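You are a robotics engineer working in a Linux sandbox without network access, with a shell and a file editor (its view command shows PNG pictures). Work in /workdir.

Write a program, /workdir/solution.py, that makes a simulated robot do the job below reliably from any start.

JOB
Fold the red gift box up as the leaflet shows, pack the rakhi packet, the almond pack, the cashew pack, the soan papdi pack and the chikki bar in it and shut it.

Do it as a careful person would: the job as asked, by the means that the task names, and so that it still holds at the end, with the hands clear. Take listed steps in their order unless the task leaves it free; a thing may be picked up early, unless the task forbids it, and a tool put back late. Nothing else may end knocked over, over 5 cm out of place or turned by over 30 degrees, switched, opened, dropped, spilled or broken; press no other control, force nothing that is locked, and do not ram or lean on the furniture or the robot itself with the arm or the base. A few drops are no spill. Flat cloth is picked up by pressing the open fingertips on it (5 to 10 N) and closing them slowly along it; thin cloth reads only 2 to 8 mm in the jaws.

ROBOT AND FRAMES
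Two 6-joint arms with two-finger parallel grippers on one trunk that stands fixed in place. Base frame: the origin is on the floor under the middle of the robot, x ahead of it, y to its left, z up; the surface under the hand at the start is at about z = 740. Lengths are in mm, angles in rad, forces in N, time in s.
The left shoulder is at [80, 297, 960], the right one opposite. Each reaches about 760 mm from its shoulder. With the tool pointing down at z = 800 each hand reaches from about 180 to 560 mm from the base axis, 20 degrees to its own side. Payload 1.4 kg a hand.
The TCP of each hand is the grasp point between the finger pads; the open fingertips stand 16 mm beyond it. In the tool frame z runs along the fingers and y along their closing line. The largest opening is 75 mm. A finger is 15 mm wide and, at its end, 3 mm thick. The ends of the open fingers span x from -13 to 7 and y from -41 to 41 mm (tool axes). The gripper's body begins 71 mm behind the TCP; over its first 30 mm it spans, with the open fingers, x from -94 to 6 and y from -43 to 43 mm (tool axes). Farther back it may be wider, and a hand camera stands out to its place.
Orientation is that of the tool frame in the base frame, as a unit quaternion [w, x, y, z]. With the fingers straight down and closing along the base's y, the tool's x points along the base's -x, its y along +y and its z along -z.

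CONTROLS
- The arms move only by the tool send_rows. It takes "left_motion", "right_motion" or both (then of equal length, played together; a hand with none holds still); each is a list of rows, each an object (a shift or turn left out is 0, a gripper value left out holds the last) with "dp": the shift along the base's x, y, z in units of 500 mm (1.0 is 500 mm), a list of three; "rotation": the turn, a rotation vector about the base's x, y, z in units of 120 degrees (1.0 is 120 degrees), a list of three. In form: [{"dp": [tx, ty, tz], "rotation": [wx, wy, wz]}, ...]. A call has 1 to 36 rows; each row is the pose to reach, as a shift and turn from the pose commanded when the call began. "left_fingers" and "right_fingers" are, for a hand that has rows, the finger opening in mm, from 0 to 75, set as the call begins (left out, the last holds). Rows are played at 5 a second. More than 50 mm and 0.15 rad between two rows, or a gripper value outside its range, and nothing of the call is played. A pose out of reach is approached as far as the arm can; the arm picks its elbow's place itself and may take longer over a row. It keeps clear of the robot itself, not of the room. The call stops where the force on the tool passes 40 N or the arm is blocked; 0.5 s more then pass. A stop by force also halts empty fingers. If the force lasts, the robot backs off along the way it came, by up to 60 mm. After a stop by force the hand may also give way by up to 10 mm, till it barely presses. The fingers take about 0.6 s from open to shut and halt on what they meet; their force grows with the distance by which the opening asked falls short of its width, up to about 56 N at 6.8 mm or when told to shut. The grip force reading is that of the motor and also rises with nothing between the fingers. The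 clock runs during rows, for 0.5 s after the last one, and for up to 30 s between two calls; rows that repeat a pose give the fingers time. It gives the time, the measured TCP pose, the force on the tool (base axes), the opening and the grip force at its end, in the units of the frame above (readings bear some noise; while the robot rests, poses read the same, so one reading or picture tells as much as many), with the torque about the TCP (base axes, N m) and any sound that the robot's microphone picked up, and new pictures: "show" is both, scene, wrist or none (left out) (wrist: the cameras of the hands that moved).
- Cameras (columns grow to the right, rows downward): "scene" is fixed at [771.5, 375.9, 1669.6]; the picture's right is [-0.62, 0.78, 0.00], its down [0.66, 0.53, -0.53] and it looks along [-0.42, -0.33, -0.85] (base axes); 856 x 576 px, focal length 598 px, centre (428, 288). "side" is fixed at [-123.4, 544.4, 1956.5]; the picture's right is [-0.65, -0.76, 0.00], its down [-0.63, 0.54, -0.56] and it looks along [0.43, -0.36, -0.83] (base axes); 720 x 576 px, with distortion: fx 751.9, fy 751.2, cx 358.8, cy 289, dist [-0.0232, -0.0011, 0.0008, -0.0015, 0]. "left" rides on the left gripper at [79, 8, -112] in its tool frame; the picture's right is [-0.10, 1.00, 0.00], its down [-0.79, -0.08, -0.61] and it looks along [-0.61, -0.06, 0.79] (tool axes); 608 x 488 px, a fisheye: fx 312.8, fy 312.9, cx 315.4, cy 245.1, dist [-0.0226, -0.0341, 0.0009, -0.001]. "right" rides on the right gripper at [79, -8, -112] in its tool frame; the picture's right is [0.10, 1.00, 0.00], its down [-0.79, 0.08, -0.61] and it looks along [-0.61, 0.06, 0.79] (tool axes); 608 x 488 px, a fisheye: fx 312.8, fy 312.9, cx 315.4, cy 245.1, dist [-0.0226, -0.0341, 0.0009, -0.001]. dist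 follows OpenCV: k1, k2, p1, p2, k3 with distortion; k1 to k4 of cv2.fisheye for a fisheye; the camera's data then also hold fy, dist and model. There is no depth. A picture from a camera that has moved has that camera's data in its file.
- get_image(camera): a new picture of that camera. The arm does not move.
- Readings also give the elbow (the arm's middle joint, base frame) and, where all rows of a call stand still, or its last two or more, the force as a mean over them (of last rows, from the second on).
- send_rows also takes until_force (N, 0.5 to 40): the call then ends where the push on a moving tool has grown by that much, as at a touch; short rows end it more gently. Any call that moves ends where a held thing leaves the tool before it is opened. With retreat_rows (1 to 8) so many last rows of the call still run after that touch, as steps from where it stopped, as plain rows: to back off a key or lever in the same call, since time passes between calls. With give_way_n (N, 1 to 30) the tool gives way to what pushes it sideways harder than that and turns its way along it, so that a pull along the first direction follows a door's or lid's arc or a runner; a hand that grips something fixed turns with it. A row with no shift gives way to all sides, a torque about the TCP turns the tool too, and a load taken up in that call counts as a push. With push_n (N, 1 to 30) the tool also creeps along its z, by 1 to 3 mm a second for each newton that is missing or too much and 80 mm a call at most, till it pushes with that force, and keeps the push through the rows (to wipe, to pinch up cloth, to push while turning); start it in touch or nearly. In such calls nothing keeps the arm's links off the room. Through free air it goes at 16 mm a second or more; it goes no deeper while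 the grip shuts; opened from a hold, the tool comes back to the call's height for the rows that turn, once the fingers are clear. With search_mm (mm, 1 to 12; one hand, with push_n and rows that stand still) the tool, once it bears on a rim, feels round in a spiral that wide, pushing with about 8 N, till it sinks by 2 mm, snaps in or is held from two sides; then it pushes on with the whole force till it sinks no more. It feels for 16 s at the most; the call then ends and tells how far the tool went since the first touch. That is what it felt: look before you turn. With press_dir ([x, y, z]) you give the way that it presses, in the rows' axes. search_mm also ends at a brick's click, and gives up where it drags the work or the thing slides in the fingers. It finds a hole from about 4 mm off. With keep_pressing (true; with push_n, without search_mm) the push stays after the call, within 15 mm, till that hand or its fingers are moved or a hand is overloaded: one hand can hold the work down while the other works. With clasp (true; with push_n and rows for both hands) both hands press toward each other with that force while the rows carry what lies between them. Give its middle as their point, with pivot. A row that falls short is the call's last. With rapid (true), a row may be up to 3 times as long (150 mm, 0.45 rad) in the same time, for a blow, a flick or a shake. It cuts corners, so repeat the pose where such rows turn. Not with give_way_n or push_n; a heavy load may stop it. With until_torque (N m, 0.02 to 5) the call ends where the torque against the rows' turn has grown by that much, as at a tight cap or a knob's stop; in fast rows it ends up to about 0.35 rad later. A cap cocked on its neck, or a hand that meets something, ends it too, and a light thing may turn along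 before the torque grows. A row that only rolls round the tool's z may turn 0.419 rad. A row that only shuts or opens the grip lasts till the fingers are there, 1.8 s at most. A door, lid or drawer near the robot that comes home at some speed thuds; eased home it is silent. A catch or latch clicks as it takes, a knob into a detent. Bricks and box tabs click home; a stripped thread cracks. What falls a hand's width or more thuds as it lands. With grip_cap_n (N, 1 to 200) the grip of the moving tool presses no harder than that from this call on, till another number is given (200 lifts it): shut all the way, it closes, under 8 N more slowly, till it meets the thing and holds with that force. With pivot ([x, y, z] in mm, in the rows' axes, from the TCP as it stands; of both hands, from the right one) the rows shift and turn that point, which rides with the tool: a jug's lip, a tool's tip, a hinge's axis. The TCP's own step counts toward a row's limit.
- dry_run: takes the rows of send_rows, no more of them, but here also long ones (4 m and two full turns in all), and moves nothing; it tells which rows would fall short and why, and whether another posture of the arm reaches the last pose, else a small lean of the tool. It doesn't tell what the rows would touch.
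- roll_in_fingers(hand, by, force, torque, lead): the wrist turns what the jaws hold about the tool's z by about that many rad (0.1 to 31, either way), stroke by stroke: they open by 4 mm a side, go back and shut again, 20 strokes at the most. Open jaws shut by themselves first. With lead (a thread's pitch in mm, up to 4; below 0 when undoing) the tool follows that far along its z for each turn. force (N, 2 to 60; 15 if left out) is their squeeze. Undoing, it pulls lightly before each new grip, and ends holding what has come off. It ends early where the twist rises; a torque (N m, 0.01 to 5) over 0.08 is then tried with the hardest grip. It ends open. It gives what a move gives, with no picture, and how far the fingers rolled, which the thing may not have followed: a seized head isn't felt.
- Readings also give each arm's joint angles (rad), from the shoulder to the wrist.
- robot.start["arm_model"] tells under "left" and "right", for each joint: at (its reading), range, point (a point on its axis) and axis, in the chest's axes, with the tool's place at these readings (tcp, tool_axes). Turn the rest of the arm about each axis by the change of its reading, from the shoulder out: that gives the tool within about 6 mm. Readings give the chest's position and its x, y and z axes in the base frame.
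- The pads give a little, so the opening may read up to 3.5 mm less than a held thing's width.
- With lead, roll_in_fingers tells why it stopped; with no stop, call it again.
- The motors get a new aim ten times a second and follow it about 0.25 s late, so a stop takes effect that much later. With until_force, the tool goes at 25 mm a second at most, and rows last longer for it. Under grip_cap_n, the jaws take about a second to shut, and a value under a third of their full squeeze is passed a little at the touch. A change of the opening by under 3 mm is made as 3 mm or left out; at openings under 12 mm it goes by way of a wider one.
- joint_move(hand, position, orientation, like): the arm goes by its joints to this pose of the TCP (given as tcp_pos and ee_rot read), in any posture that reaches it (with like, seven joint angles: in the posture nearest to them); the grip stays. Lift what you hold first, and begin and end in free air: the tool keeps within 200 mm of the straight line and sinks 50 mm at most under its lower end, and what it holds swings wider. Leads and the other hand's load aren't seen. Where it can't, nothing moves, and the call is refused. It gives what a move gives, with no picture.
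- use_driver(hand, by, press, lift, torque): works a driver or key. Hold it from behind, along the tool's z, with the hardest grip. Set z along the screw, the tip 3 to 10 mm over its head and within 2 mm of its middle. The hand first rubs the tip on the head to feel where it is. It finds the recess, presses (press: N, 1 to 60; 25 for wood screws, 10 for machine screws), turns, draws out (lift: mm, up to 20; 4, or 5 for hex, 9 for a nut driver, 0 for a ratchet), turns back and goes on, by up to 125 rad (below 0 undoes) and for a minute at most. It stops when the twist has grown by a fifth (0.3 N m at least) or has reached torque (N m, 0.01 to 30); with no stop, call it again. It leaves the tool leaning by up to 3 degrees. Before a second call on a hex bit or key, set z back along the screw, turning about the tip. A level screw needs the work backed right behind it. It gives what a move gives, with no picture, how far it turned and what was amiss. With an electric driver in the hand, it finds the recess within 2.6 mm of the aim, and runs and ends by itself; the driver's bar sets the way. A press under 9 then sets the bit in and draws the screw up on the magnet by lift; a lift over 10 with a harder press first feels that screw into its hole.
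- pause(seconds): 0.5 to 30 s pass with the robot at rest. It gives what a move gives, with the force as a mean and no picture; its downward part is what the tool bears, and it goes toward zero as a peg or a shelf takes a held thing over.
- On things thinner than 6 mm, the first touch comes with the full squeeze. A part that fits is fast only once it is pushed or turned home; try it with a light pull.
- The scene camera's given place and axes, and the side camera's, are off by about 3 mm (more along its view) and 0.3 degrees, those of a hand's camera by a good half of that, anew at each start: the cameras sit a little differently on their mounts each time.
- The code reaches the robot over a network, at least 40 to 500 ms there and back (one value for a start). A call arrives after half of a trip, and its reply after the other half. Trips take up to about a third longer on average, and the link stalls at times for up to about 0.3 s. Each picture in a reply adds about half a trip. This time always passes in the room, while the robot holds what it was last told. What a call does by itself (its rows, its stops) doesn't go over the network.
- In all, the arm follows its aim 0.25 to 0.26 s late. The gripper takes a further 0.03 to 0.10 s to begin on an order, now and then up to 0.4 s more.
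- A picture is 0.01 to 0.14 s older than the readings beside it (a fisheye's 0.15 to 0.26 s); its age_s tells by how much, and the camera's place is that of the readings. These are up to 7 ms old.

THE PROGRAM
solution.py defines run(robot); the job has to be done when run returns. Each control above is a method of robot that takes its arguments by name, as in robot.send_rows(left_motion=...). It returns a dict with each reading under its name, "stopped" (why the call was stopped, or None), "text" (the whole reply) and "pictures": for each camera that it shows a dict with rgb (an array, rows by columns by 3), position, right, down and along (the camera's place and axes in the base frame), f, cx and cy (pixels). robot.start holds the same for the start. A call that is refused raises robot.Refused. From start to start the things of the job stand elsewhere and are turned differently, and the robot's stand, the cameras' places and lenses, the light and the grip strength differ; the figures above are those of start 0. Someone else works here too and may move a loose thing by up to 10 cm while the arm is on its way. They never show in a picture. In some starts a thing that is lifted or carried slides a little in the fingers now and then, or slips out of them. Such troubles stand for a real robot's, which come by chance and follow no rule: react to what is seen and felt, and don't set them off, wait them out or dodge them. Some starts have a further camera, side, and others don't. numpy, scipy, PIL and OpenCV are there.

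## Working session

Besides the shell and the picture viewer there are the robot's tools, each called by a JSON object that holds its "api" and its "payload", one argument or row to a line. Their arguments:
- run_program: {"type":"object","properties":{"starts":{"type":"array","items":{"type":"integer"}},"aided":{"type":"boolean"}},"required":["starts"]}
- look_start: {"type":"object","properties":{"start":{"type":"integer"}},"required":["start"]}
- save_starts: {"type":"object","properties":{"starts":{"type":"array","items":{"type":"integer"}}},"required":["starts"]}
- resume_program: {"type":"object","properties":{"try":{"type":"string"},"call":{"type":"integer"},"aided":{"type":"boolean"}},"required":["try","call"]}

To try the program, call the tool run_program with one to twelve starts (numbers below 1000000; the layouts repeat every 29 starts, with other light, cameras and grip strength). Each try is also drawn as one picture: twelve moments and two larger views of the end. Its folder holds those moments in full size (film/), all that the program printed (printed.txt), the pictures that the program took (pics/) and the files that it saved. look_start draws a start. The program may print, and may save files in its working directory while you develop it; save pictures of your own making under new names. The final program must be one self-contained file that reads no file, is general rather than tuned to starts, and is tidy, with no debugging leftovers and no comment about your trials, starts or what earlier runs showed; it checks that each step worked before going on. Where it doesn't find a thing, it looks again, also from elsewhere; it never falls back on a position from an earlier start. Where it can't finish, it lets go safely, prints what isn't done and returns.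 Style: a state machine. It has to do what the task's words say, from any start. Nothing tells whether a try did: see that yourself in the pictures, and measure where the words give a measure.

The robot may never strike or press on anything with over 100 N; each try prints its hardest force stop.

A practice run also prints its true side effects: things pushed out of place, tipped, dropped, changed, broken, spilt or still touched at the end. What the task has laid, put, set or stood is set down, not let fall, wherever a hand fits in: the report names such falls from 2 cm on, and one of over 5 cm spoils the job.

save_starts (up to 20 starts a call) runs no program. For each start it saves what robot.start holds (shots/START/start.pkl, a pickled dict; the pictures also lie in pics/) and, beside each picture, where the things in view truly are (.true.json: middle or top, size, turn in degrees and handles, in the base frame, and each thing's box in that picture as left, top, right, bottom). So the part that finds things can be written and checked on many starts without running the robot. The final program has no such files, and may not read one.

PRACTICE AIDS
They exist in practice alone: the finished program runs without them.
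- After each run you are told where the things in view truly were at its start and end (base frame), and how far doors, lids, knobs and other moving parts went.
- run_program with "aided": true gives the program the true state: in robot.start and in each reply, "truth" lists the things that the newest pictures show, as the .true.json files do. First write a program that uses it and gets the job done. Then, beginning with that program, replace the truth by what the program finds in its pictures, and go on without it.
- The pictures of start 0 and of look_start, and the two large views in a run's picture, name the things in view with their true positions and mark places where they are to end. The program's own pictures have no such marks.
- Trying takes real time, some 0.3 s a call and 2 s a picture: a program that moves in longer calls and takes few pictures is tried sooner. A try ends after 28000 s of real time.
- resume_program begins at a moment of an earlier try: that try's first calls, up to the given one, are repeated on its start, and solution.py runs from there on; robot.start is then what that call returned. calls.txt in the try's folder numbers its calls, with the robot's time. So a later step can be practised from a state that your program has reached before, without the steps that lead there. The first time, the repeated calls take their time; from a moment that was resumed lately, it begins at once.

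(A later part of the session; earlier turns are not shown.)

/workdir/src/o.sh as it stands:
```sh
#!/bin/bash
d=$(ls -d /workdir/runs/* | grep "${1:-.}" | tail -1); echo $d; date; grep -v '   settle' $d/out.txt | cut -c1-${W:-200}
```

```bash
cd /workdir/src; ./o.sh | cut -c1-220 | tail -90
```

```text
/workdir/runs/031_start12
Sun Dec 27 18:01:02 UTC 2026
233 t=519 CLICK THE TABS HOME  left score 1.45 at [ -0. -83.  72.] z [0.0, 0.0, -1.0] x [-1.0, -0.0, 0.0] 
235 see left 0.95 113 [ 0.6 -1.5] -0.5 
238 HEARD heard: click, click
238   click [-5.   0.2 47.5] aim [-4.  -0.  55.1] w 0.0 g 39.3 F [ 0.  0. 29.] front=90 top=91 inner=88 side+=89 fore+=90 side-=89 fore-=90 [399.0, 89.0] -179.0
239 see left 0.96 130 [ 0.6 -1.5] -0.5 top=80/92 inner=100/88
239 CHECKPOINT click front=90 top=92 inner=88 side+=89 fore+=90 aft+=85 wing+=95 side-=89 fore-=90 aft-=90 wing-=94 | truth front=90 top=92 inner=88 side+=89 fore+=90 wing+=95 fore-=90
239 t=531 PRY UP THE FLAP  right score 1.48 at [ 49. 323.  17.] z [-0.0, 0.05, -1.0] x [-1.0, -0.0, 0.0] 
241 see right 0.87 157 [ 0.2 -1.3] -0.5 
243   land [ 52.  -52.   -4.6] aim [ 50.9 -50.   -1.4] w 63.4 g 0.1 F [ 1. -2.  9.]  [399.0, 89.0] -179.0
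246   nip [ 47.7 -52.2  -6.1] aim [ 45.3 -51.6  -1.2] w 52.1 g 14.9 F [-1.  1. 24.]  [398.0, 88.0] -179.0
247   lean 15 [ -5.6 -52.1  -3.7] aim [ -5.7 -51.6   1.4] w 51.8 g 11.1 F [ 1. -1. 24.] flap=15 [398.0, 88.0] -179.0
248   lean 29 [ -7.  -52.2  -3.9] aim [ -5.7 -51.6   1.4] w 49.8 g 10.3 F [ 1.  1. 23.] flap=30 [398.0, 88.0] -179.0
249   lean 44 [ -4.1 -52.7  -5.8] aim [ -5.7 -51.6   1.4] w 42.2 g 6.9 F [ 2. -2. 23.] flap=40 [398.0, 89.0] -179.0
251 see right 0.9 132 [ 4.2 -3.6] -0.9 
251 t=558 FOLD THE FLAP  right score 1.97 at [ -0. 322.  23.] z [-0.0, 0.17, -0.98] x [-1.0, -0.0, 0.0] | left score 1.70 at [ 36. -21.  19.] z [-0.2, 0.07, -0.98] x [-0.9, 0.3, 0.2] gap 128
255 see right 0.93 115 [ 3.8 -3.2] -0.8 
258   hook [36.4 -1.1 -3.3] aim [41.4  0.  -1.2] w 74.9 g 0.0 F [ 4. -0.  1.] flap=16 [398.0, 89.0] -179.0
259   sweep [-5.3 -1.3 36. ] aim [ 0.8  0.  32.4] w 74.9 g 0.5 F [ 5. -3.  1.] lid=2 flap=90 [398.0, 89.0] -179.0
260   sweep [-35.8  -1.9   2. ] aim [-31.9   0.    6.1] w 74.9 g 0.1 F [ 0. -1.  7.] flap=172 [398.0, 89.0] -179.0
261   more [-35.5  -1.6   1.2] aim [-31.9   0.    3.1] w 74.9 g 0.1 F [-0.  1. 14.] flap=172 [398.0, 89.0] -179.0
264 see right 0.92 132 [ 3.4 -2.9] -0.8 
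264 CHECKPOINT flap front=90 top=91 inner=88 flap=95 side+=89 fore+=90 aft+=85 wing+=95 side-=88 fore-=90 aft-=90 wing-=94 | truth front=90 top=92 inner=88 flap=95 side+=89 fore+=90 aft+=85 fore-=90
264 t=584 FOLD THE BACK WALL UP  right score 1.17 at [ 94. 252.  40.] z [-0.08, 0.41, -0.91] x [-0.0, -0.9, -0.4] | left score 0.67 at [-30. -43.  20.] z [-0.08, -0.49, -0.87] x [0.1, 0.9, -0.5] gap 2
268 see right 0.92 154 [ 2.5 -2.6] -0.7 
272   pinch [165.1 -97.   20.7] aim [164.5 -95.3  21.9] w 2.6 g 14.7 F [ 1. -0.  1.] flap=95 wing+=94 [398.0, 89.0] -179.0
273   lifted [ 53.4 -97.7 149.4] aim [ 44.2 -95.3 151.7] w 2.6 g 11.7 F [ 5. -2. -2.] lid=4 flap=95 wing+=95 [398.0, 89.0] -179.0
276 see right 0.95 127 [ 3.3 -2.6] -0.7 
277 CHECKPOINT lift front=90 top=91 inner=88 back=14 flap=95 side+=88 fore+=90 aft+=85 wing+=95 side-=89 fore-=90 aft-=90 wing-=94 | truth front=90 top=92 inner=88 side+=89 fore+=90 wing+=95 side-=89 
277 t=613 PICK UP THE RAKHI PACKET  left score 1.54 at [  83. -365.   20.] z [0.33, -0.1, -0.94] x [-0.9, 0.3, -0.3] 
277 t=613 SET DOWN THE RAKHI PACKET  left score 1.82 at [ 5. 43. 23.] z [0.34, 0.0, -0.94] x [-0.9, -0.0, -0.3] 
279 see left 0.85 99 [ 2.7 -2.4] -0.7 
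283   grip [-4.6  1.5 -5.6] aim [-4.8 -0.  -5. ] w 39.3 g 10.7 F [ 1. -0.  1.]  [398.0, 89.0] -179.0
286 see left 0.9 115 [ 2.  -2.4] -0.7 
289   down [ 8.6 40.9  3.8] aim [ 4.8 43.   6.3] w 39.3 g 10.7 F [-1. -1.  3.]  [398.0, 89.0] -179.0
291 see left 0.92 136 [ 2.  -2.4] -0.7 
291 PLACED rakhi packet [ 3.2 -5.4 -0.3] [  0.    0.  179.7]
291 CHECKPOINT rakhi front=90 top=91 inner=88 back=14 flap=94 side+=89 fore+=90 aft+=87 wing+=96 side-=89 fore-=90 aft-=89 wing-=94 | truth front=90 top=92 inner=88 back=15 side+=89 aft+=86 wing+=95 s
291 TROUBLE no carry almond pack
```

View /workdir/runs/031_start12/film.png

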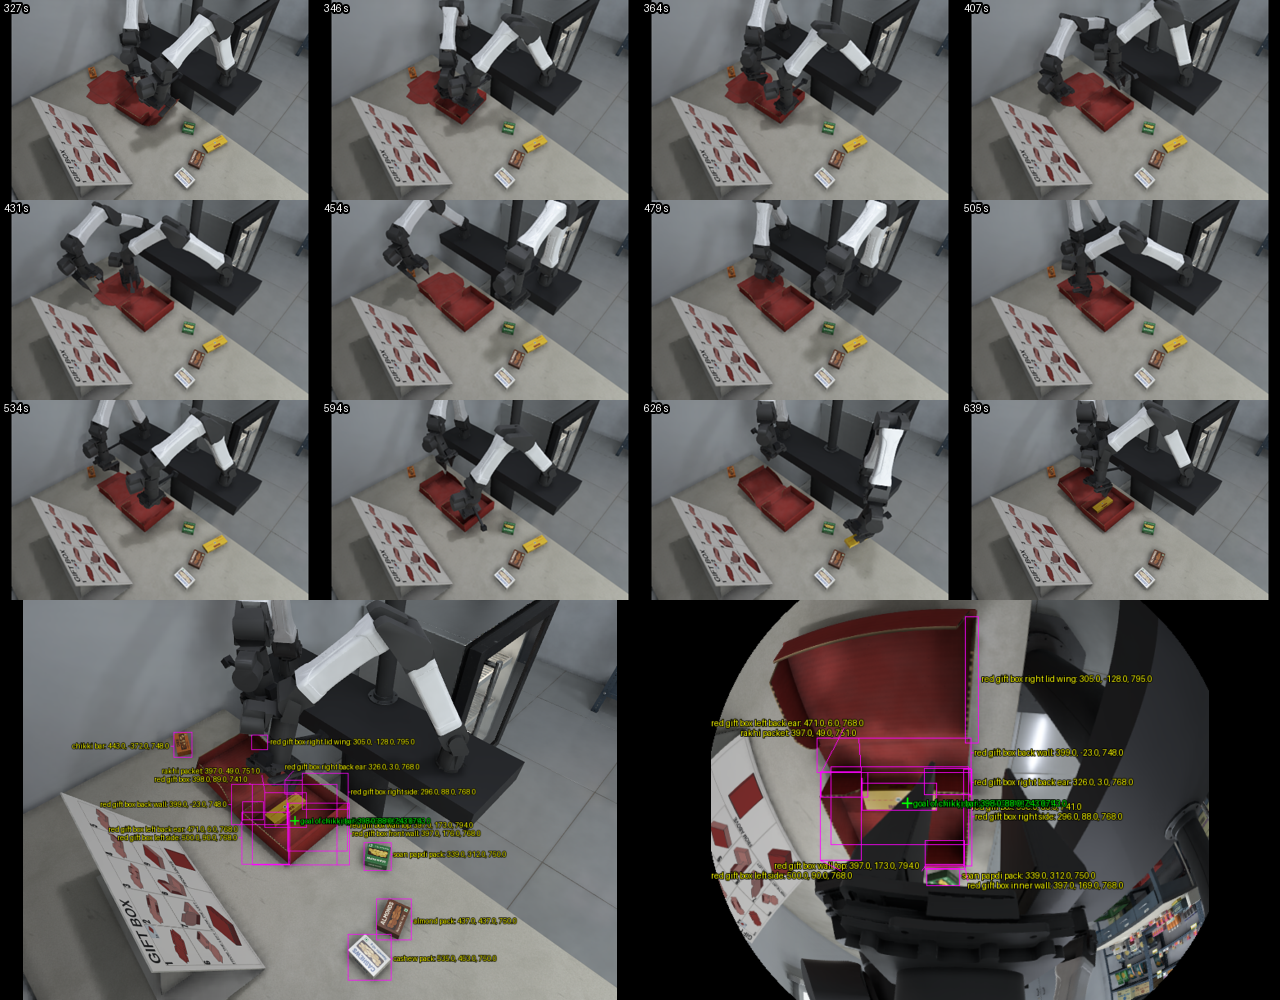

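```bash
cd /workdir/src; cat a_kin.py b_cam.py c_carton.py
```

```text
"""Folds the gift box up from its flat blank, packs the five gifts in it and shuts it."""
import heapq
from itertools import product

import cv2
import numpy as np
from scipy.spatial.distance import cdist
from scipy.spatial.transform import Rotation

# ---------------------------------------------------------------- geometry

X, Y, Z = np.eye(3)
rad, deg = np.radians, np.degrees
TABLE = 740.0
CROSS = np.array([np.cross(np.eye(3), axis).ravel() for axis in np.eye(3)])


def norm(v):
    return np.linalg.norm(v, axis=-1)


def unit(v):
    return v / (norm(v)[..., None] + 1e-12)


def wrap(a):
    return (a + np.pi) % (2 * np.pi) - np.pi


def skew(v):
    return (v @ CROSS).reshape(*np.shape(v), 3)


def spin(v):
    """Rotation matrices of rotation vectors."""
    a = norm(v)[..., None, None] + 1e-12
    k = skew(v) / a
    return np.eye(3) + np.sin(a) * k + (1 - np.cos(a)) * k @ k


def about(axis, a):
    return spin(np.asarray(a, float)[..., None] * axis)


def rotvec(R):
    return Rotation.from_matrix(R).as_rotvec()


def flip(R):
    return np.swapaxes(R, -1, -2)


def apply(R, v):
    return (R @ np.asarray(v, float)[..., None])[..., 0]


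def frame(p, R=np.eye(3), point=np.zeros(3)):
    """The poses (4 x 4) with axes R that bring their own point to p."""
    p = np.asarray(p, float) - apply(R, point)
    T = np.zeros((*p.shape[:-1], 4, 4))
    T[..., :3, :3], T[..., :3, 3], T[..., 3, 3] = R, p, 1
    return T


def place(T, point):
    return apply(T[..., :3, :3], point) + T[..., :3, 3]


def local(T, p):
    return apply(flip(T[..., :3, :3]), p - T[..., :3, 3])


def shifted(T, by):
    return frame(T[..., :3, 3] + by, T[..., :3, :3])


def blend(A, B, t, point):
    """Poses between A and B along which the given tool point goes straight."""
    a, b = place(A, point), place(B, point)
    turn = rotvec(B[:3, :3] @ A[:3, :3].T)
    return frame(a + t[:, None] * (b - a), spin(t[:, None] * turn) @ A[:3, :3], point)


def apart(A, B):
    return norm(A[:3, 3] - B[:3, 3]), norm(rotvec(B[:3, :3] @ A[:3, :3].T))


# ---------------------------------------------------------------- the arms' build

HANDS = ("left", "right")
SIDE = {"left": 1, "right": -1}
DOWN = np.diag([-1.0, 1, -1])
FLANGE = np.array([[0.0, 0, 1], [0, 1, 0], [-1, 0, 0]])
WRIST = np.array([44.0, 0, 166.3])
TIP = np.array([1.0, 0, 16])
UPPER, FORE = 264.0, np.array([245.0, 0, 60])
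LOW = np.array([-2.5, -1.536, -1.536, -1.536, -1.536, -2.059])
HIGH = np.array([2.5, 2.059, 1.483, 1.536, 1.536, 2.059])
STIFFNESS = np.array([80, 80, 80, 10.5, 10.5, 10.5]) * 900  # N mm a rad
FRICTION_LAG = np.array([3, 10.5, 5, 4.3, 5, 4.6]) / 1000  # rad


def shoulder(hand):
    return np.array([60.0, 300 * SIDE[hand], 960])


def chain(hand, q):
    """The tool's pose, and a point on and the direction of each joint's axis."""
    R = about(Z, q[..., 0])
    start = shoulder(hand) + 20 * R[..., 0]
    axes = [R[..., 2]] + [R[..., 1]] * 3
    R = R @ about(Y, q[..., 1])
    elbow = start + UPPER * R[..., 2]
    R = R @ about(Y, q[..., 2])
    knuckle = elbow + R @ FORE
    R = R @ about(Y, q[..., 3])
    wrist = knuckle + 74 * R[..., 0]
    axes.append(R[..., 2])
    R = R @ about(Z, q[..., 4])
    axes.append(R[..., 0])
    R = R @ about(X, q[..., 5]) @ FLANGE
    points = [shoulder(hand) + 0 * start, start, elbow, knuckle, wrist, wrist]
    return frame(wrist + R @ WRIST, R), np.stack(points, -2), np.stack(axes, -2)


def solve_joints(hand, T):
    """Joint angles for tool poses, and how far (about rad) they stay from every limit."""
    w = place(T, -WRIST) - shoulder(hand)
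    heading = np.arctan2(w[..., 1], w[..., 0])
    M = about(Z, -heading) @ T[..., :3, :3] @ FLANGE.T
    pitch = np.arctan2(-M[..., 2, 0], M[..., 0, 0])
    r = norm(w[..., :2]) - 20 - 74 * np.cos(pitch)
    z = w[..., 2] + 74 * np.sin(pitch)
    fore, span = norm(FORE), np.hypot(r, z)
    bend = np.arccos(np.clip((span**2 - UPPER**2 - fore**2) / (2 * UPPER * fore), -1, 1))
    lift = np.arctan2(r, z) - np.arctan2(fore * np.sin(bend), UPPER + fore * np.cos(bend))
    elbow = bend - np.arctan2(FORE[0], FORE[2])
    q = np.stack([heading, lift, elbow, pitch - lift - elbow, np.arcsin(np.clip(M[..., 1, 0], -1, 1)),
                  np.arctan2(-M[..., 1, 2], M[..., 1, 1])], -1)
    return q, np.minimum(np.minimum(q - LOW, HIGH - q).min(-1), (UPPER + fore - 8 - span) / 100)


def read_joints(hand, reply):
    q, s = reply[hand + "_joint angles"], SIDE[hand]
    return np.array([-s * q[0], q[1], q[3] - np.pi / 2, q[4], s * (q[5] - np.pi / 2), -s * q[6]])


def read_pose(hand, reply):
    R = Rotation.from_quat(np.roll(reply[hand + "_ee_rot"], -1)).as_matrix()
    return frame(reply[hand + "_tcp_pos"], R)


# Balls (x, z, radius in the tool frame) that fill a finger, the fingertip first.
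FINGER = np.array([(0.5, 12, 4), (1, 0, 5), (-13, 2, 4), (0, -14, 6), (-14, -12, 6), (-27, -12, 5), (-1, -31, 8),
                   (-21, -29, 8), (-42, -28, 7), (-4, -52, 11), (-31, -50, 11), (-59, -42, 9), (-80, -56, 12)], float)
PALM = [(x, y, -91, 21) for x in (-74, -44, -14) for y in (-23, 0, 23)]
PALM += [(-44, 0, -128, 40), (-44, 0, -166, 40), (15, 0, -128, 14), (45, 0, -128, 14)]
TIP_BALLS = 6


def balls(hand, q, opening, burden=()):
    """Centres and radii of balls that fill the arm and its burden; the first TIP_BALLS are the ends of the fingers."""
    T, points, axes = chain(hand, q)
    own = [(x, s * (opening / 2 + 0.7 * r), z, r) for x, z, r in FINGER for s in (1, -1)]
    own = np.array(own + PALM + [(79, 8 * SIDE[hand], -114, 23)] + list(burden))
    centres = [place(T[..., None, :, :], own[:, :3]), points[..., 4:5, :] + axes[..., 4:5, :] * [[30], [56]]]
    radii = [own[:, 3], [36, 34]]
    for joint, count, radius in ((4, 2, 40), (3, 5, 46), (2, 4, 50)):
        a, b = points[..., joint, None, :], points[..., joint - 1, None, :]
        centres.append(a + (b - a) * np.linspace(0, 1, count + 1)[1:, None])
        radii.append([radius] * count)
    return np.concatenate(centres, -2), np.concatenate(radii)


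from a_kin import *  #DEV
# ---------------------------------------------------------------- cameras


class View:
    """One picture with its lens, and its camera's pose (x right, y down, z ahead)."""

    def __init__(self, name, picture):
        self.name, self.rgb = name, picture["rgb"]
        self.fisheye = picture.get("model") == "fisheye"
        self.focal = np.array([picture["f"], picture.get("fy", picture["f"])])
        self.centre = np.array([picture["cx"], picture["cy"]])
        self.dist = np.array(picture.get("dist", np.zeros(5)), float)
        axes = np.array([picture["right"], picture["down"], picture["along"]], float).T
        self.told = self.pose = frame(picture["position"], Rotation.from_matrix(axes).as_matrix())
        self.smooth = cv2.GaussianBlur(self.rgb.astype("f4"), (0, 0), 0.7)

    @property
    def eye(self):
        return self.pose[:3, 3]

    def distort(self, x, y):
        k1, k2, p1, p2, k3 = self.dist
        r2 = x * x + y * y
        s = 1 + r2 * (k1 + r2 * (k2 + r2 * k3))
        return np.stack([x * s + 2 * p1 * x * y + p2 * (r2 + 2 * x * x),
                         y * s + 2 * p2 * x * y + p1 * (r2 + 2 * y * y)], -1)

    def fisheye_gain(self, angle):
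        return 1 + sum(k * angle ** (2 * i + 2) for i, k in enumerate(self.dist))

    def project(self, points):
        q = (points - self.eye) @ self.pose[:3, :3]
        if self.fisheye:
            angle = np.minimum(np.arctan2(norm(q[..., :2]), q[..., 2]), 1.3)
            xy = unit(q[..., :2]) * (angle * self.fisheye_gain(angle))[..., None]
        else:
            depth = np.maximum(q[..., 2], 0.7 * norm(q[..., :2]) + 1e-6)
            xy = self.distort(q[..., 0] / depth, q[..., 1] / depth)
        return xy * self.focal + self.centre

    def rays(self, pixels):
        xy = (pixels - self.centre) / self.focal
        if self.fisheye:
            angle = norm(xy)
            for _ in range(5):
                angle = np.minimum(norm(xy) / self.fisheye_gain(angle), 1.3)
            q = np.concatenate([unit(xy) * np.sin(angle)[..., None], np.cos(angle)[..., None]], -1)
        else:
            flat = xy
            for _ in range(4):
                flat = flat + xy - self.distort(flat[..., 0], flat[..., 1])
            q = unit(np.concatenate([flat, np.ones_like(flat[..., :1])], -1))
        return q @ self.pose[:3, :3].T

    def shows(self, pixels, border=5):
        inside = ((pixels > border) & (pixels < np.array(self.rgb.shape[1::-1]) - border)).all(-1)
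        return inside & (norm((pixels - self.centre) / self.focal) < 0.955) if self.fisheye else inside

    def sample(self, pixels):
        uv = (pixels - 0.5).astype("f4")
        return cv2.remap(self.smooth, uv[..., 0], uv[..., 1], cv2.INTER_LINEAR, borderMode=cv2.BORDER_REPLICATE)

    def behind(self, points, centres, radii):
        """Which of the points lie behind one of the balls."""
        way, to = points - self.eye, centres - self.eye
        along = unit(way) @ to.T
        miss = (to**2).sum(1) - along**2
        return ((miss < radii**2) & (along > 0) & (along - radii < norm(way)[:, None])).any(1)


from b_cam import *  #DEV
# ---------------------------------------------------------------- the carton
# Box frame: origin on the table under the middle of the floor, y toward the lid.

CARD = 2.8
WALL = 53.1


def mirrored(half):
    return half + [(-x, y) for x, y in half[::-1]]


def cut_blank():
    """For each panel: its parent, its outline, the middle of its crease and the way from there to its free edge."""
    tab = [(39.5, -198.3), (40.5, -201.3), (71.5, -201.3), (72.5, -198.3)]
    panels = {
        "floor": (None, mirrored([(101.5, -86.6), (101.5, 86.5)]), None, None),
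        "front": ("floor", mirrored([(102.5, -139.7), (102.5, -86.6)]), (0, -86.6), (0, -1)),
        "top": ("front", mirrored([(99, -146.4), (99.5, -139.7)]), (0, -139.7), (0, -1)),
        "inner": ("top", mirrored(tab + [(96, -198.3), (99, -146.4)]), (0, -146.4), (0, -1)),
        "back": ("floor", mirrored([(101.3, 86.5), (101.3, 139.5)]), (0, 86.5), (0, 1)),
        "lid": ("back", mirrored([(97.2, 139.5), (97.2, 302.7)]), (0, 139.5), (0, 1)),
        "flap": ("lid", mirrored([(93, 302.7), (80.5, 347.6)]), (0, 302.7), (0, 1)),
    }
    side = [(101.5, -83.3), (154.7, -83.3), (154.7, 83.3), (101.5, 83.3)]
    ear = [(105, 83.3), (152.8, 83.3), (152.8, 124), (143.3, 143.6), (105, 143.6)]
    wing = [(97.2, 146), (104, 147.3), (112, 152.3), (121, 160.5), (131, 174), (142.2, 195), (142.2, 278.5),
            (97.2, 296.5)]
    for s, sign in ((1, "+"), (-1, "-")):
        panels["side" + sign] = ("floor", np.multiply(side, (s, 1)), (s * 101.5, 0), (s, 0))
        for e, name in ((-1, "fore"), (1, "aft")):
            panels[name + sign] = ("side" + sign, np.multiply(ear, (s, e)), (s * 128.9, e * 83.3), (0, e))
        panels["wing" + sign] = ("lid", np.multiply(wing, (s, 1)), (s * 97.2, 236), (s, 0))
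    return panels


class Panel:
    def __init__(self, name, parent, outline, crease, way):
        self.name, self.parent, self.outline = name, parent, np.array(outline, float)
        low, high = self.outline.min(0), self.outline.max(0)
        self.middle, self.half = np.append((low + high) / 2, 0), np.append(high - low, CARD) / 2
        self.mask = np.zeros((1200, 700), "u1")
        cv2.fillPoly(self.mask, [np.round((self.outline + [175, 220]) * 32).astype("i4")], 1, shift=4)
        if parent:
            way = np.append(way, 0.0)
            self.crease = frame(np.append(crease, 0), np.c_[way, np.cross(Z, way), Z])
            self.length = ((self.outline - crease) @ way[:2]).max() - 3 * (name == "inner")  # less its tabs

    def covers(self, points):
        i = np.clip(np.round((points[:, :2] + [175, 220]) * 2), 0, [699, 1199]).astype(int)
        return self.mask[i[:, 1], i[:, 0]] > 0


PANELS = {name: Panel(name, *data) for name, data in cut_blank().items()}
NAMES = list(PANELS)
FOLDS = NAMES[1:]
SLOT = np.array([(39.5, -82.2), (39.5, -77.6), (72.5, -77.6), (72.5, -82.2)])


def lineage(name):
    return [name] + lineage(PANELS[name].parent) if name else []


def family(name):
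    return [other for other in NAMES if name in lineage(other)]


def cut_edges(step=5.0):
    """Points along the blank's cut edges: panel number, place, outward normal."""
    rows = []
    loops = [(i, panel.outline, 1) for i, panel in enumerate(PANELS.values())]
    for i, loop, outward in loops + [(0, SLOT * (s, 1), -1) for s in (1, -1)]:
        after = np.roll(loop, -1, 0)
        hand = outward * np.sign(np.sum(loop[:, 0] * after[:, 1] - loop[:, 1] * after[:, 0]))
        for a, b in zip(loop, after):
            count = int(norm(b - a) / step)
            normal = unit(b - a)[::-1] * (hand, -hand)
            rows += [(i, *(a + (b - a) * (k + 0.5) / count), 0, *normal, 0) for k in range(count)]
    rows = np.array(rows)
    beyond = rows[:, 1:4] + rows[:, 4:]
    free = ~np.any([p.covers(beyond) & (rows[:, 0] != i) for i, p in enumerate(PANELS.values())], 0)
    return rows[free, 0].astype(int), rows[free, 1:4], rows[free, 4:]


EDGE_PANEL, EDGE_POINT, EDGE_NORMAL = cut_edges()
MOVES_WITH = np.array([[fold in lineage(name) for fold in FOLDS] for name in NAMES])


def panel_frames(box, angles):
    """For each panel the pose that takes its points on the flat blank into the room."""
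    frames = {"floor": shifted(box, Z * CARD / 2)}
    for name in FOLDS:
        crease = PANELS[name].crease
        fold = frame(crease[:3, 3], about(crease[:3, 1], -angles[name]), crease[:3, 3])
        frames[name] = frames[PANELS[name].parent] @ fold
    return frames


def card_depth(frames, eye, rays):
    """How far each ray goes till it meets the carton."""
    depth = np.full(len(rays), np.inf)
    for name, T in frames.items():
        start, way = local(T, eye), rays @ T[:3, :3]
        face = np.sign(start[2]) * CARD / 2
        t = np.clip((face - start[2]) / np.where(abs(way[:, 2]) < 1e-6, 1e-6, way[:, 2]), -1, 1e4)
        meets = (t > 0) & (t < depth) & PANELS[name].covers(start + way * t[:, None])
        depth[meets] = t[meets]
    return depth


def rest_angle(folded):
    """Where a crease springs back to after it has been folded that far."""
    return 0.58 * np.maximum(folded - rad(12), 0)


def crease_moment(name, angle, rest):
    """What it takes (N mm) to hold a crease at an angle; a side bears on its ears when it is folded far over."""
    width = 2 * abs(PANELS[name].crease[:3, 1]) @ PANELS[name].half
    strain = np.clip(angle - np.maximum(rest, rest_angle(angle)), 0, None) + rad(7)
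    return width * strain + ("side" in name) * 1750 * np.clip(angle - rad(136), 0, rad(24))


def panel_boxes(frames, names):
    """The panels as boxes: pose and half size."""
    return [(frames[name] @ frame(PANELS[name].middle), PANELS[name].half) for name in names]
```

```bash
cd /workdir/src; cat d_track.py f_plan.py
```

```text
from c_carton import *  #DEV
# ---------------------------------------------------------------- tracking

POSE, ANGLES = slice(0, 3), slice(3, 17)
CAMERA = {"left": slice(17, 41), "right": slice(41, 65), "scene": slice(65, 71), "side": slice(71, 77)}
# A hand's errors: joint zeros, shift and tilt of its shoulder, its camera's mount, and what holds only nearby.
HAND_DOUBT = [0.02, 0.02, 0.02, 0.04, 0.04, 0.05] + [9] * 3 + [0.015] * 3 + [1.5] * 3 + [0.003] * 3
NEARBY_DOUBT = np.array([1.0] * 3 + [0.0035] * 3)
FIXED_DOUBT = [4] * 3 + [0.005] * 3


def error_basis(hand, q):
    """How the hand's first twelve errors shift and turn the tool; and the tool's pose as read."""
    T, points, axes = chain(hand, q)
    arms = T[..., None, :3, 3] - points
    joints = flip(np.concatenate([np.cross(axes, arms), axes], -1))
    mount = np.zeros_like(joints) + np.eye(6)
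    mount[..., :3, 3:] = -skew(arms[..., 0, :])
    return np.concatenate([joints, mount], -1), T


def nudged(T, twist):
    return frame(T[..., :3, 3] + twist[..., :3], spin(twist[..., 3:]) @ T[..., :3, :3])


def find_red_edges(view, pixels, normals, reach):
    """Along each normal, how far off (px) red card ends, and whether it does so clearly."""
    steps = np.arange(-reach.max() - 4, reach.max() + 4.01, 0.5)
    lines = pixels[:, None] + normals[:, None] * steps[:, None]
    across = normals[:, None, ::-1] * (1, -1)
    colour = sum(view.sample(lines + k * across) for k in (-2.5, 0, 2.5)) / 3
    excess = colour[..., 0] - colour[..., 1]
    red = np.clip(((colour[..., 0] - colour[..., 1:].max(-1)) / (colour[..., 0] + 12) - 0.2) / 0.2, 0, 1)
    red[~view.shows(lines, 1)] = np.nan
    i = np.arange(8, len(steps) - 8)
    score = np.mean([red[:, i - k] for k in range(2, 8)], 0) - np.min([red[:, i + k] for k in range(1, 6)], 0)
    score += 0.1 * (excess[:, i - 2] - excess[:, i + 2]) / (abs(excess[:, i - 4]) + 10)
    score -= 0.2 * abs(steps[i]) / reach[:, None] + 9 * (abs(steps[i]) > reach[:, None])
    score = np.nan_to_num(score, nan=-1)
    j = i[score.argmax(1)]
    profile = np.take_along_axis(excess, j[:, None] + np.arange(-7, 8), 1)
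    inside = profile[:, :3].mean(1, keepdims=True)
    profile[:, 7:] = np.minimum.accumulate(profile[:, 7:], 1)
    share = np.clip((profile - profile[:, -1:]) / np.maximum(inside - profile[:, -1:], 1), 0, 1)
    return steps[j] + (share.sum(1) - 7.5) / 2, score.max(1) > 0.45


class Tracker:
    """A Kalman filter over the carton's pose and folds and the errors of hands and cameras, fed by card edges."""

    def __init__(self):
        doubt = [1, 1, 1] + [0.01] * 14 + (HAND_DOUBT + list(NEARBY_DOUBT)) * 2 + FIXED_DOUBT * 2
        self.x, self.cov = np.zeros(len(doubt)), np.diag(np.square(doubt))
        self.seen_at = {hand: np.zeros(6) for hand in HANDS}

    @property
    def box(self):
        return frame([*self.x[:2], TABLE], about(Z, self.x[2]))

    @property
    def angles(self):
        return dict(zip(FOLDS, self.x[ANGLES]))

    def frames(self, **angles):
        return panel_frames(self.box, {**self.angles, **angles})

    def assume(self, index, value, doubt):
        self.x[index], self.cov[index, :], self.cov[:, index] = value, 0, 0
        self.cov[index, index] = np.square(doubt)

    def assume_fold(self, name, angle, doubt):
        self.assume(3 + FOLDS.index(name), angle, doubt)

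    def fold_doubt(self, name):
        return np.sqrt(self.cov.diagonal()[3 + FOLDS.index(name)])

    def loosen(self, shift, folds=rad(0.5)):
        """The carton may have moved by about that many mm."""
        self.cov[range(17), range(17)] += np.square([shift, shift, shift / 150] + [folds] * 14)

    def nearness(self, hand, q):
        return np.exp(-((q - self.seen_at[hand]) ** 2).sum(-1) / 0.5)

    def hand_error(self, hand, q):
        basis, T = error_basis(hand, q)
        errors = self.x[CAMERA[hand]]
        return basis @ errors[:12] + self.nearness(hand, q)[..., None] * errors[18:], T

    def true_pose(self, hand, q):
        twist, T = self.hand_error(hand, q)
        return nudged(T, twist)

    def joints(self, hand, T):
        """The joint readings at which the tool truly stands at T, and their margin."""
        q, margin = solve_joints(hand, T)
        for _ in range(2):
            q, margin = solve_joints(hand, nudged(T, -self.hand_error(hand, q)[0]))
        return q, margin

    def aim(self, view):
        """Corrects the view's pose; returns how its shift and turn depend on its camera's errors."""
        errors = self.x[CAMERA[view.name]]
        if view.name not in HANDS:
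            view.pose = nudged(view.told, errors)
            return np.eye(6)
        basis, T = error_basis(view.name, view.q)
        mount, lever = np.kron(np.eye(2), T[:3, :3]), np.eye(6)
        lever[:3, 3:] = -skew(view.told[:3, 3] - T[:3, 3])
        view.pose = self.true_pose(view.name, view.q) @ np.linalg.inv(T) @ nudged(view.told, mount @ errors[12:18])
        return np.hstack([lever @ basis, mount, lever])

    def edges(self, view, hiding):
        """The red faces' borders that the view should show: panel, point, pixel, normal, pixels a mm."""
        frames = self.frames()
        T = np.array(list(frames.values()))[EDGE_PANEL]
        sight = local(T, view.eye) - EDGE_POINT
        own = EDGE_POINT + np.sign(sight[:, 2:]) * Z * CARD / 2
        points = place(T, own)
        pixels = view.project(points)
        slope = np.stack([view.project(points + axis) - pixels for axis in (X, Y, Z)], -1)
        normals = unit(apply(slope @ T[:, :3, :3], np.cross(EDGE_NORMAL, Z))[:, ::-1] * (1, -1))
        outward = (apply(slope @ T[:, :3, :3], EDGE_NORMAL) * normals).sum(1)
        normals *= np.sign(outward)[:, None]
        slope = apply(flip(slope), normals)
        cut_width = -(slope * T[:, :3, 2]).sum(1) * np.sign(sight[:, 2]) * CARD
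        good = view.shows(pixels) & (abs(outward) > 0.14) & ~view.behind(points, *hiding)
        good &= card_depth(frames, view.eye, unit(points - view.eye)) > norm(sight) - 4
        clear = np.all([np.isinf(card_depth(frames, view.eye, view.rays(pixels + k * normals))) for k in (2, 4)], 0)
        good &= clear | (cut_width > 2.5)
        return EDGE_PANEL[good], own[good], pixels[good], normals[good], slope[good]

    def sensitivity(self, view, panel, own, slope):
        """The edge points in the room, and how their pixels move with the state."""
        frames = self.frames()
        points = place(np.array(list(frames.values()))[panel], own)
        J = np.zeros((len(points), len(self.x)))
        J[:, :2], J[:, 2] = slope[:, :2], np.cross(points - self.box[:3, 3], slope)[:, 2]
        creases = np.array([frames[name] @ PANELS[name].crease for name in FOLDS])
        levers = np.cross(points[:, None] - creases[:, :3, 3], slope[:, None])
        J[:, ANGLES] = -(levers * creases[:, :3, 1]).sum(-1) * MOVES_WITH[panel]
        camera = self.aim(view)
        J[:, CAMERA[view.name]] = -np.hstack([slope, np.cross(points - view.eye, slope)]) @ camera
        return points, J

    def move_on(self, hand, q):
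        """Errors that held only near the last picture's posture fade."""
        keep, i = self.nearness(hand, q), np.arange(CAMERA[hand].stop - 6, CAMERA[hand].stop)
        self.x[i] *= keep
        self.cov[i] *= keep
        self.cov[:, i] *= keep
        self.cov[i, i] += (1.05 - keep**2) * NEARBY_DOUBT**2
        self.seen_at[hand] = q

    def see(self, view, hiding):
        """Fits the state to a picture; returns the share of the expected edge points that were found."""
        if view.name in HANDS:
            self.move_on(view.name, view.q)
        prior, information, share, cov = self.x.copy(), np.linalg.inv(self.cov), 0.0, self.cov
        for limit in (45, 24, 12, 6, 3, 3):
            self.aim(view)
            panel, own, pixels, normals, slope = self.edges(view, hiding(view))
            if len(panel) < 10:
                return 0.0
            J = self.sensitivity(view, panel, own, slope)[1]
            reach = np.clip(2 + 2.5 * np.sqrt(((J @ self.cov) * J).sum(1)), 3, limit)
            if reach.max() < limit / 2:
                continue
            offsets, found = find_red_edges(view, pixels, normals, reach)
            target = (pixels * normals).sum(1) + offsets
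            noise = np.maximum(0.7, reach / 4)
            for _ in range(3):
                points, J = self.sensitivity(view, panel, own, slope)
                miss = target - (view.project(points) * normals).sum(1)
                weight = found / (noise**2 + miss**2) / 4
                cov = np.linalg.inv(information + (J.T * weight) @ J)
                self.x += cov @ (J.T @ (weight * miss) - information @ (self.x - prior))
            share = np.mean(found & (abs(miss) < 1.5))
        self.cov = (cov + cov.T) / 2
        self.aim(view)
        view.fit = panel, pixels, normals, offsets, found  #DEV
        return share


from e_arms import *  #DEV
# ---------------------------------------------------------------- planning a step


class Way:
    """Key poses of a hand, the first clear of the work; the tool point that works, a cost and further details."""

    def __init__(self, poses, tip, cost=0.0, **details):
        self.poses, self.tip, self.cost = np.array(poses), tip, cost
        self.__dict__.update(details)


class Step:
    """The ways to do a step, in the frame that is named as its origin.

    touches: what the hand may come near; helper: the other hand's step; force: the push down at the second key pose;
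    support: how far from the table's edge that pose must be; swept: boxes that moving card passes through.
    """

    def __init__(self, title, origin, ways, opening, touches=(), helper=None, force=0, support=-np.inf, swept=()):
        self.title, self.origin, self.ways, self.opening, self.touches = title, origin, ways, opening, touches
        self.helper, self.force, self.support, self.swept = helper, force, support, swept
        self.poses, self.tips, self.costs = (np.array([getattr(w, k) for w in ways]) for k in ("poses", "tip", "cost"))


class Plan:
    """A way, given to an arm."""

    def __init__(self, arm, step, way, score, told):
        self.arm, self.step, self.opening, self.score, self.told = arm, step, step.opening, score, told
        self.__dict__.update(way.__dict__)

    def at(self, poses):
        return self.arm.rig.origin(self.step.origin) @ np.array(poses)

    def hover(self):
        return self.at(self.poses[0])


def lowest_corner(R, across=0.0):
    """The point of a fingertip that is lowest when the tool has these axes."""
    return np.array([0.5 - 5.5 * np.clip(R[2, 0] / 0.15, -1, 1), across, 16])


def upright_axes(headings, tilts):
    return [about(Z, a) @ DOWN @ about(Y, b) for a in rad(headings) for b in rad(tilts)]


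def hold_step(spots, force, swept=()):
    """Pressing the card down at one of the spots (x, y, cost)."""
    ways = []
    for R in upright_axes(np.arange(0, 360, 20), [-30, -15, 12, 28]):
        tip = lowest_corner(R)
        ways += [Way(frame([(x, y, CARD + 55), (x, y, CARD)], R, tip), tip, cost) for x, y, cost in spots]
    return Step("hold the card down", "box", ways, 50, force=force, support=35, swept=swept)


class Planner:
    """Finds which hand can do a step, and how, and brings the hands there."""

    def __init__(self, rig):
        self.rig, self.tracker, self.arms = rig, rig.tracker, rig.arms

    def rank(self, step, arm):
        """The arm's plans that are within its reach and touch nothing else, the best first."""
        origin = self.rig.origin(step.origin)
        poses = origin @ step.poses
        q, margin = self.tracker.joints(arm.hand, poses)
        offset, strain = load_offset(arm.hand, q[:, 1], -Z * step.force, step.tips)
        margin = np.minimum(margin.min(1), np.minimum(q[:, 1] + offset - LOW, HIGH - q[:, 1] - offset).min(1))
        inland = place(poses[:, 1], step.tips)[:, 0] - self.rig.table_edge
        i = np.flatnonzero((margin > 0.02) & (strain < 1.2) & (inland > step.support))
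        boxes = self.rig.solids(step.touches) + [(origin @ T, half) for T, half in step.swept]
        room = arm.room(poses[i], step.opening, boxes, tips=not set(step.touches) & set(NAMES)).min(1)
        told = chain(arm.hand, q[i, 1] + offset[i])[0]  # the robot keeps its command clear of itself
        body = arm.room(told, step.opening, [SHELF], table=0)
        score = 4 * np.minimum(margin[i], 0.25) + np.minimum(room, 14) / 14 - step.costs[i] - strain[i]
        score -= 0.08 * norm(q[i, 0] - arm.aim) + np.maximum(14 - body, 0) / 4
        return [Plan(arm, step, step.ways[i[k]], score[k], told[k]) for k in np.argsort(-score) if room[k] > 2]

    def choose(self, step):
        """The best plan for the step and the helping hand's plan that goes with it; or None."""
        pairs = []
        for arm in self.arms:
            plans = self.rank(step, arm)[:12]
            if not step.helper:
                pairs += [(plan.score, plan, None) for plan in plans[:1]]
                continue
            helps = self.rank(step.helper, arm.other) if plans else []
            scores = np.array([help.score for help in helps])
            poses = np.array([[*help.at(help.poses), help.told] for help in helps])
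            found = 0
            for plan in plans if helps else ():
                gap = arm.other.gap_to(poses, step.helper.opening, arm.balls(plan.at(plan.poses), step.opening)).min(1)
                score = plan.score + scores + np.minimum(gap, 40) / 12 - 99 * (gap < 10)
                if gap.max() >= 10:
                    pairs.append((score.max(), plan, helps[score.argmax()]))
                    helps[score.argmax()].gap = gap[score.argmax()]  #DEV
                    found += 1
                if found == 3:
                    break
        return max(pairs, key=lambda pair: pair[0])[1:] if pairs else None

    def take_up(self, step):
        """Brings the hands over their work, and one that holds the card down onto it; returns their plans."""
        pair = self.choose(step)
        if pair is None:
            raise OutOfReach(step)
        plan, helper = pair
        arm, other = plan.arm, plan.arm.other
        note(step.title, "", plan, helper)  #DEV
        arm.regain()
        other.regain()
        if not helper:
            if arm.gap_to(plan.at(plan.poses), plan.opening, other.balls()).min() < 30:
                other.park()
            arm.travel(plan.hover(), plan.opening)
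            return pair
        first, second = helper, plan
        if other.gap_to(helper.hover(), 75, arm.balls()) < arm.gap_to(plan.hover(), 75, other.balls()):
            first, second = plan, helper
        first.arm.travel(first.hover(), first.opening)
        nodes = second.arm.route(second.hover(), 75)
        if nodes is None:
            first.arm.park()
            second.arm.travel(second.hover(), second.opening)
            second, nodes = first, first.arm.route(first.hover(), 75)
        if nodes is None:
            raise Trouble("the arms are in each other's way")
        second.arm.follow(nodes, rest=0, fingers=second.opening)
        if helper.step.force:
            self.press(helper)
        return pair

    def press(self, plan):
        down, force = plan.at(plan.poses[1]), plan.step.force
        if not plan.arm.glide([shifted(down, Z * 12), down, down], [NO_FORCE, NO_FORCE, -Z * force], plan.tip, 15, rest=0):
            raise Trouble("the pressing hand was stopped")
        if plan.arm.force[2] < force / 2 - 3:
            raise Trouble("the pressing hand does not bear on the card")

    def let_go(self, plan, **how):
        arm = plan.arm
        arm.glide([arm.goal, shifted(arm.goal, Z * 10), shifted(arm.goal, Z * 60)], tip=plan.tip, **{"rest": 0, **how})


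class OutOfReach(Trouble):
    def __init__(self, step):
        super().__init__("the hands cannot get there to " + step.title)
        self.step = step
```

```bash
cd /workdir/src; cat e_arms.py
```

```text
from d_track import *  #DEV
# ---------------------------------------------------------------- moving the arms

NO_FORCE = np.zeros(3)
SHELF = frame([40, 0, 860]), np.array([140, 415, 36])
TRUNK = frame([0, 0, 1200]), np.array([90, 150, 330])


class Trouble(Exception):
    """A step could not be done as planned."""


def load_offset(hand, q, force, tip):
    """How far the soft joints must be told beyond q for the tool point to push with that force; and its share of
    the most that the arm may trail its command."""
    T, points, axes = chain(hand, q)
    levers = np.cross(axes, place(T, tip)[..., None, :] - points)
    offset = apply(levers, force) / STIFFNESS
    return offset, np.maximum(norm(apply(flip(levers), offset)) / 140, norm(apply(flip(axes), offset)) / 0.42)


class Arm:
    """One arm, moved in true poses: its errors, friction and softness are made up for."""

    def __init__(self, rig, hand):
        self.rig, self.hand, self.tracker = rig, hand, rig.tracker
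        self.reset()
        self.in_step, self.burden = True, np.zeros((0, 4))

    def reset(self):
        """Takes the measured pose for the commanded one, till the next rest in free air tells better."""
        self.in_step = False
        self.sent = read_pose(self.hand, self.rig.reply)
        self.aim = self.wish = self.q
        self.push, self.tip, self.lag, self.trim = NO_FORCE, TIP, np.zeros(6), np.zeros(6)

    @property
    def q(self):
        return solve_joints(self.hand, read_pose(self.hand, self.rig.reply))[0]

    @property
    def pose(self):
        return self.tracker.true_pose(self.hand, self.q)

    @property
    def goal(self):
        return self.tracker.true_pose(self.hand, self.aim)

    @property
    def opening(self):
        return self.rig.reply[self.hand + "_gripper_width"]

    @property
    def squeeze(self):
        return self.rig.reply[self.hand + "_finger_force"]

    @property
    def force(self):
        return np.array(self.rig.reply[self.hand + "_contact_force"])

    @property
    def other(self):
        return self.rig.arms[1 - HANDS.index(self.hand)]

    def balls(self, poses=None, opening=None):
        q = solve_joints(self.hand, self.pose if poses is None else poses)[0]
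        return balls(self.hand, q, self.opening if opening is None else opening, self.burden)

    def drive(self, q, forces, tip, rest=1, fingers=None, cap=None, look=False):
        """Plays a path of joint readings, with a push at the tool point; tells whether it ran to its end."""
        rows, last = [], self.sent
        offset, strain = load_offset(self.hand, q, forces, tip)
        for wish in q + self.trim + offset / np.maximum(strain, 1)[:, None]:
            self.lag = np.clip(self.lag + (wish - self.wish) / 0.002, -1, 1)
            self.wish = wish
            T = chain(self.hand, np.clip(wish + self.lag * FRICTION_LAG, LOW, HIGH))[0]
            count = int(np.max(np.divide(apart(last, T), (49, 0.147)))) + 1
            rows += list(blend(last, T, np.arange(1, count + 1) / count, np.zeros(3)))
            last = T
        rows += [last] * rest
        self.aim, self.push, self.tip = q[-1], np.broadcast_to(forces, (len(q), 3))[-1], tip
        for first in range(0, len(rows), 36):
            part = np.array(rows[first:first + 36])
            shifts = (part[:, :3, 3] - self.sent[:3, 3]) / 500
            turns = rotvec(part[:, :3, :3] @ self.sent[:3, :3].T) / rad(120)
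            order = {self.hand + "_motion": [{"dp": s.tolist(), "rotation": t.tolist()} for s, t in zip(shifts, turns)]}
            if fingers is not None and first == 0:
                order.update({self.hand + "_fingers": float(np.clip(fingers, 0, 75)), "grip_cap_n": cap or 200})
            if look and first + 36 >= len(rows):
                order["show"] = "wrist"
            self.sent = part[-1]
            reply = self.rig.call(self.rig.robot.send_rows, **order)
            if "out of reach" in reply["text"]:
                log("REACH", [l[:200] for l in reply["text"].split("\n") if "reach" in l])  #DEV
                self.in_step = False
            if reply["stopped"]:
                log("STOP", self.hand, reply["stopped"])  #DEV
                self.reset()
                return False
        return True

    def glide(self, poses, forces=NO_FORCE, tip=TIP, step=30, turn=0.12, **how):
        """Moves through true poses, the tool point going straight from one to the next."""
        poses = np.reshape(poses, (-1, 4, 4))
        path, pushes, A, a = [], [], self.goal, self.push
        for B, b in zip(poses, np.broadcast_to(forces, (len(poses), 3))):
            count = int(max(norm(place(B, tip) - place(A, tip)) / step, apart(A, B)[1] / turn, norm(b - a) / (3 if norm(b) > norm(a) else 6))) + 1
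            t = np.arange(1, count + 1) / count
            path.append(blend(A, B, t, tip))
            pushes.append(a + t[:, None] * (b - a))
            A, a = B, b
        return self.drive(self.tracker.joints(self.hand, np.concatenate(path))[0], np.concatenate(pushes), tip, **how)

    def stay(self, rest=1, **how):
        return self.drive(self.aim[None], self.push, self.tip, rest, **how)

    def settle(self, within=2.0, tries=2):
        """Takes out what the arm, in free air, has come to rest off its goal."""
        for _ in range(tries):
            log("   settle", self.hand, place(self.pose, self.tip) - place(self.goal, self.tip), deg(self.q - self.aim))  #DEV
            if norm(place(self.pose, self.tip) - place(self.goal, self.tip)) < within:
                return
            miss = self.aim - self.q
            self.trim = self.trim + np.clip(miss, -0.02, 0.02) * (abs(miss) > 0.0025)
            self.stay(0)

    def approach(self, pose, tip=TIP):
        """Takes a close look from a pose just clear of the work, and comes to rest there exactly."""
        self.glide(pose, tip=tip, step=20, look=True)
        self.settle()

    def rise(self, by=70, **how):
        return self.glide(shifted(self.goal, Z * by), rest=int("look" in how), **how)

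    def room(self, poses, opening, boxes=None, tips=True, table=TABLE):
        """For each pose, the least gap (mm) between this arm and the table or the boxes."""
        centres, radii = self.balls(poses, opening)
        gap = (centres[..., TIP_BALLS:, 2] - radii[TIP_BALLS:]).min(-1) - table + 4
        if not tips:
            centres, radii = centres[..., TIP_BALLS:, :], radii[TIP_BALLS:]
        for T, half in self.rig.solids() if boxes is None else boxes:
            outside = np.maximum(abs((centres - T[:3, 3]) @ T[:3, :3]) - half, 0)
            gap = np.minimum(gap, (norm(outside) - radii).min(-1))
        return gap

    def gap_to(self, poses, opening, others):
        """For each pose, the least gap between this arm and the given balls."""
        (centres, radii), (far, far_radii) = self.balls(poses, opening), others
        far_radii = np.broadcast_to(far_radii, far.shape[:-1]).ravel()
        gaps = (cdist(centres.reshape(-1, 3), far.reshape(-1, 3)) - far_radii).min(1)
        return (gaps.reshape(centres.shape[:-1]) - radii).min(-1)

    def parking(self):
        side = SIDE[self.hand]
        return frame([310, 310 * side, 930], DOWN)

    def route(self, target, opening, start=None, others=None):
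        """Joint postures that lead to the target without touching anything, or None."""
        start = self.goal if start is None else start
        others = others or self.other.balls()

        def gaps(q):
            T = self.tracker.true_pose(self.hand, q)
            low = T[:, 2, 3] - TABLE - 20
            return np.minimum.reduce([self.room(T, opening), self.gap_to(T, opening, others) - 10, low])

        ends = np.array([start, target])
        stops = [ends, self.parking()[None]] + [shifted(ends, Z * up + way) for up, way in DETOURS[self.hand]]
        nodes, margins = self.tracker.joints(self.hand, np.concatenate(stops))
        room = gaps(nodes)
        usable = [i for i in range(1, len(nodes)) if i == 1 or (margins[i] > 0.03 and room[i] > 12)]
        queue, reached = [(0.0, 0.0, [0])], set()
        while queue:
            _, spent, path = heapq.heappop(queue)
            i = path[-1]
            if i in reached:
                continue
            if len(path) > 1:
                a, b = nodes[path[-2]], nodes[i]
                t = np.linspace(0, 1, int(abs(b - a).max() / 0.05) + 3)
                needed = np.minimum(12, np.minimum(room[path[-2]] - 2 + 60 * t, room[i] - 2 + 60 * (1 - t)))
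                if (gaps(a + (b - a) * t[:, None]) < needed).any():
                    continue
            if i == 1:
                return nodes[path]
            reached.add(i)
            for j in usable:
                cost = spent + norm(nodes[j] - nodes[i]) + 0.2
                heapq.heappush(queue, (cost + norm(nodes[1] - nodes[j]), cost, path + [j]))
        return None

    def follow(self, nodes, **how):
        """Runs through joint postures at the pace that the rows allow."""
        path = []
        for a, b in zip(nodes, nodes[1:]):
            T = chain(self.hand, np.linspace(a, b, 9))[0]
            count = int(8 * max(np.max(np.divide(apart(A, B), (40, 0.135))) for A, B in zip(T, T[1:]))) + 1
            path.append(np.linspace(a, b, count + 1)[1:])
        self.trim = np.zeros(6)
        if not self.drive(np.concatenate(path), NO_FORCE, TIP, **how):
            raise Trouble(f"the {self.hand} arm was stopped on its way")

    def regain(self):
        """After a stop or a row that fell short: lifts the hand clear and learns where it is commanded to be."""
        for _ in range(4):
            if self.in_step:
                return
            if self.room(self.pose, self.opening) < 8 or self.pose[2, 3] < TABLE + 35 or norm(self.force) > 9:
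                self.rise(30)
                continue
            self.stay(2)
            wanted, got = chain(self.hand, self.aim)[0], read_pose(self.hand, self.rig.reply)
            log("resync", self.hand, got[:3, 3] - wanted[:3, 3])  #DEV
            self.sent = frame(self.sent[:3, 3] + got[:3, 3] - wanted[:3, 3],
                              self.sent[:3, :3] @ wanted[:3, :3].T @ got[:3, :3])
            self.aim, self.in_step = self.q, True
            self.wish = self.aim + self.trim

    def travel(self, target, opening=None, **how):
        """Goes to a pose in free air, sending the other arm away if it is in the way."""
        self.regain()
        width = self.opening if opening is None else max(opening, self.opening)
        nodes = self.route(target, width) if self.gap_to(target, width, self.other.balls()) > 6 else None
        if nodes is None and not self.other.push.any():
            self.other.park()
            nodes = self.route(target, width)
        if nodes is None:
            raise Trouble(f"no free way for the {self.hand} arm")
        self.follow(nodes, **{"rest": 0, "fingers": opening, **how})

    def park(self):
        self.regain()
        if apart(self.goal, self.parking())[0] > 30:
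            nodes = self.route(self.parking(), self.opening)
            if nodes is None:
                raise Trouble(f"the {self.hand} arm cannot withdraw")
            self.follow(nodes, rest=0)


DETOURS = {hand: [(up, np.array([x, y * SIDE[hand], 0])) for up in (60, 130) for x, y in
                  ((0, 0), (-70, 0), (70, 0), (0, 100), (-60, 200), (60, 100))] for hand in HANDS}


class Rig:
    """The robot, what it knows of the scene, and the calls between the two."""

    def __init__(self, robot):
        self.robot, self.reply = robot, robot.start
        self.tracker = Tracker()
        self.arms = [Arm(self, hand) for hand in HANDS]
        self.packs, self.furniture = {}, [SHELF, TRUNK]
        self.share, self.table_edge = {}, 180.0

    def call(self, control, **order):
        reply = control(**order)
        self.reply = {**self.reply, **reply}
        record(self, order, reply)  #DEV
        for name, picture in (reply.get("pictures") or {}).items():
            self.see(self.view(name, picture))
        return reply

    def view(self, name, picture):
        view = View(name, picture)
        if name in HANDS:
            view.q = self.arms[HANDS.index(name)].q
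        return view

    def see(self, view):
        self.share[view.name] = self.tracker.see(view, self.hiding)
        seen(self, view)  #DEV

    def snap(self, *names):
        for name in names:
            if name in self.robot.start["pictures"] or name in HANDS:
                self.call(self.robot.get_image, camera=name)

    def hiding(self, view):
        """Balls that cover what stands in front of the carton."""
        rows = []
        for arm in self.arms:
            centres, radii = arm.balls()
            keep = norm(centres - view.eye) > radii + 12
            rows.append(np.c_[centres, radii + (4 if arm.hand == view.name else 8)][keep])
        for T, half in self.solids(NAMES, furniture=False):
            spots = np.array([(x, y, 0) for x in np.linspace(-0.8, 0.8, 5) for y in (-0.55, 0, 0.55)]) * half
            rows.append(np.c_[place(T, spots), np.full(len(spots), 18)])
        rows = np.vstack(rows)
        return rows[:, :3], rows[:, 3]

    def solids(self, skip=(), furniture=True):
        """Boxes (pose, half size) that the arms must not touch."""
        boxes = [(pack.pose, pack.size / 2) for name, pack in self.packs.items() if name not in skip and not pack.held]
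        panels = panel_boxes(self.tracker.frames(), [name for name in NAMES if name not in skip])
        boxes += [(T, half) for T, half in panels if T[2, 3] + abs(T[2, :3]) @ half > TABLE + 9]
        return boxes + self.furniture * furniture

    def origin(self, name):
        """The frame of a crease, of a pack, of the box or of the room."""
        if name in FOLDS:
            return self.tracker.frames()[PANELS[name].parent] @ PANELS[name].crease
        return self.tracker.box if name == "box" else np.eye(4) if name == "room" else self.packs[name].pose
```

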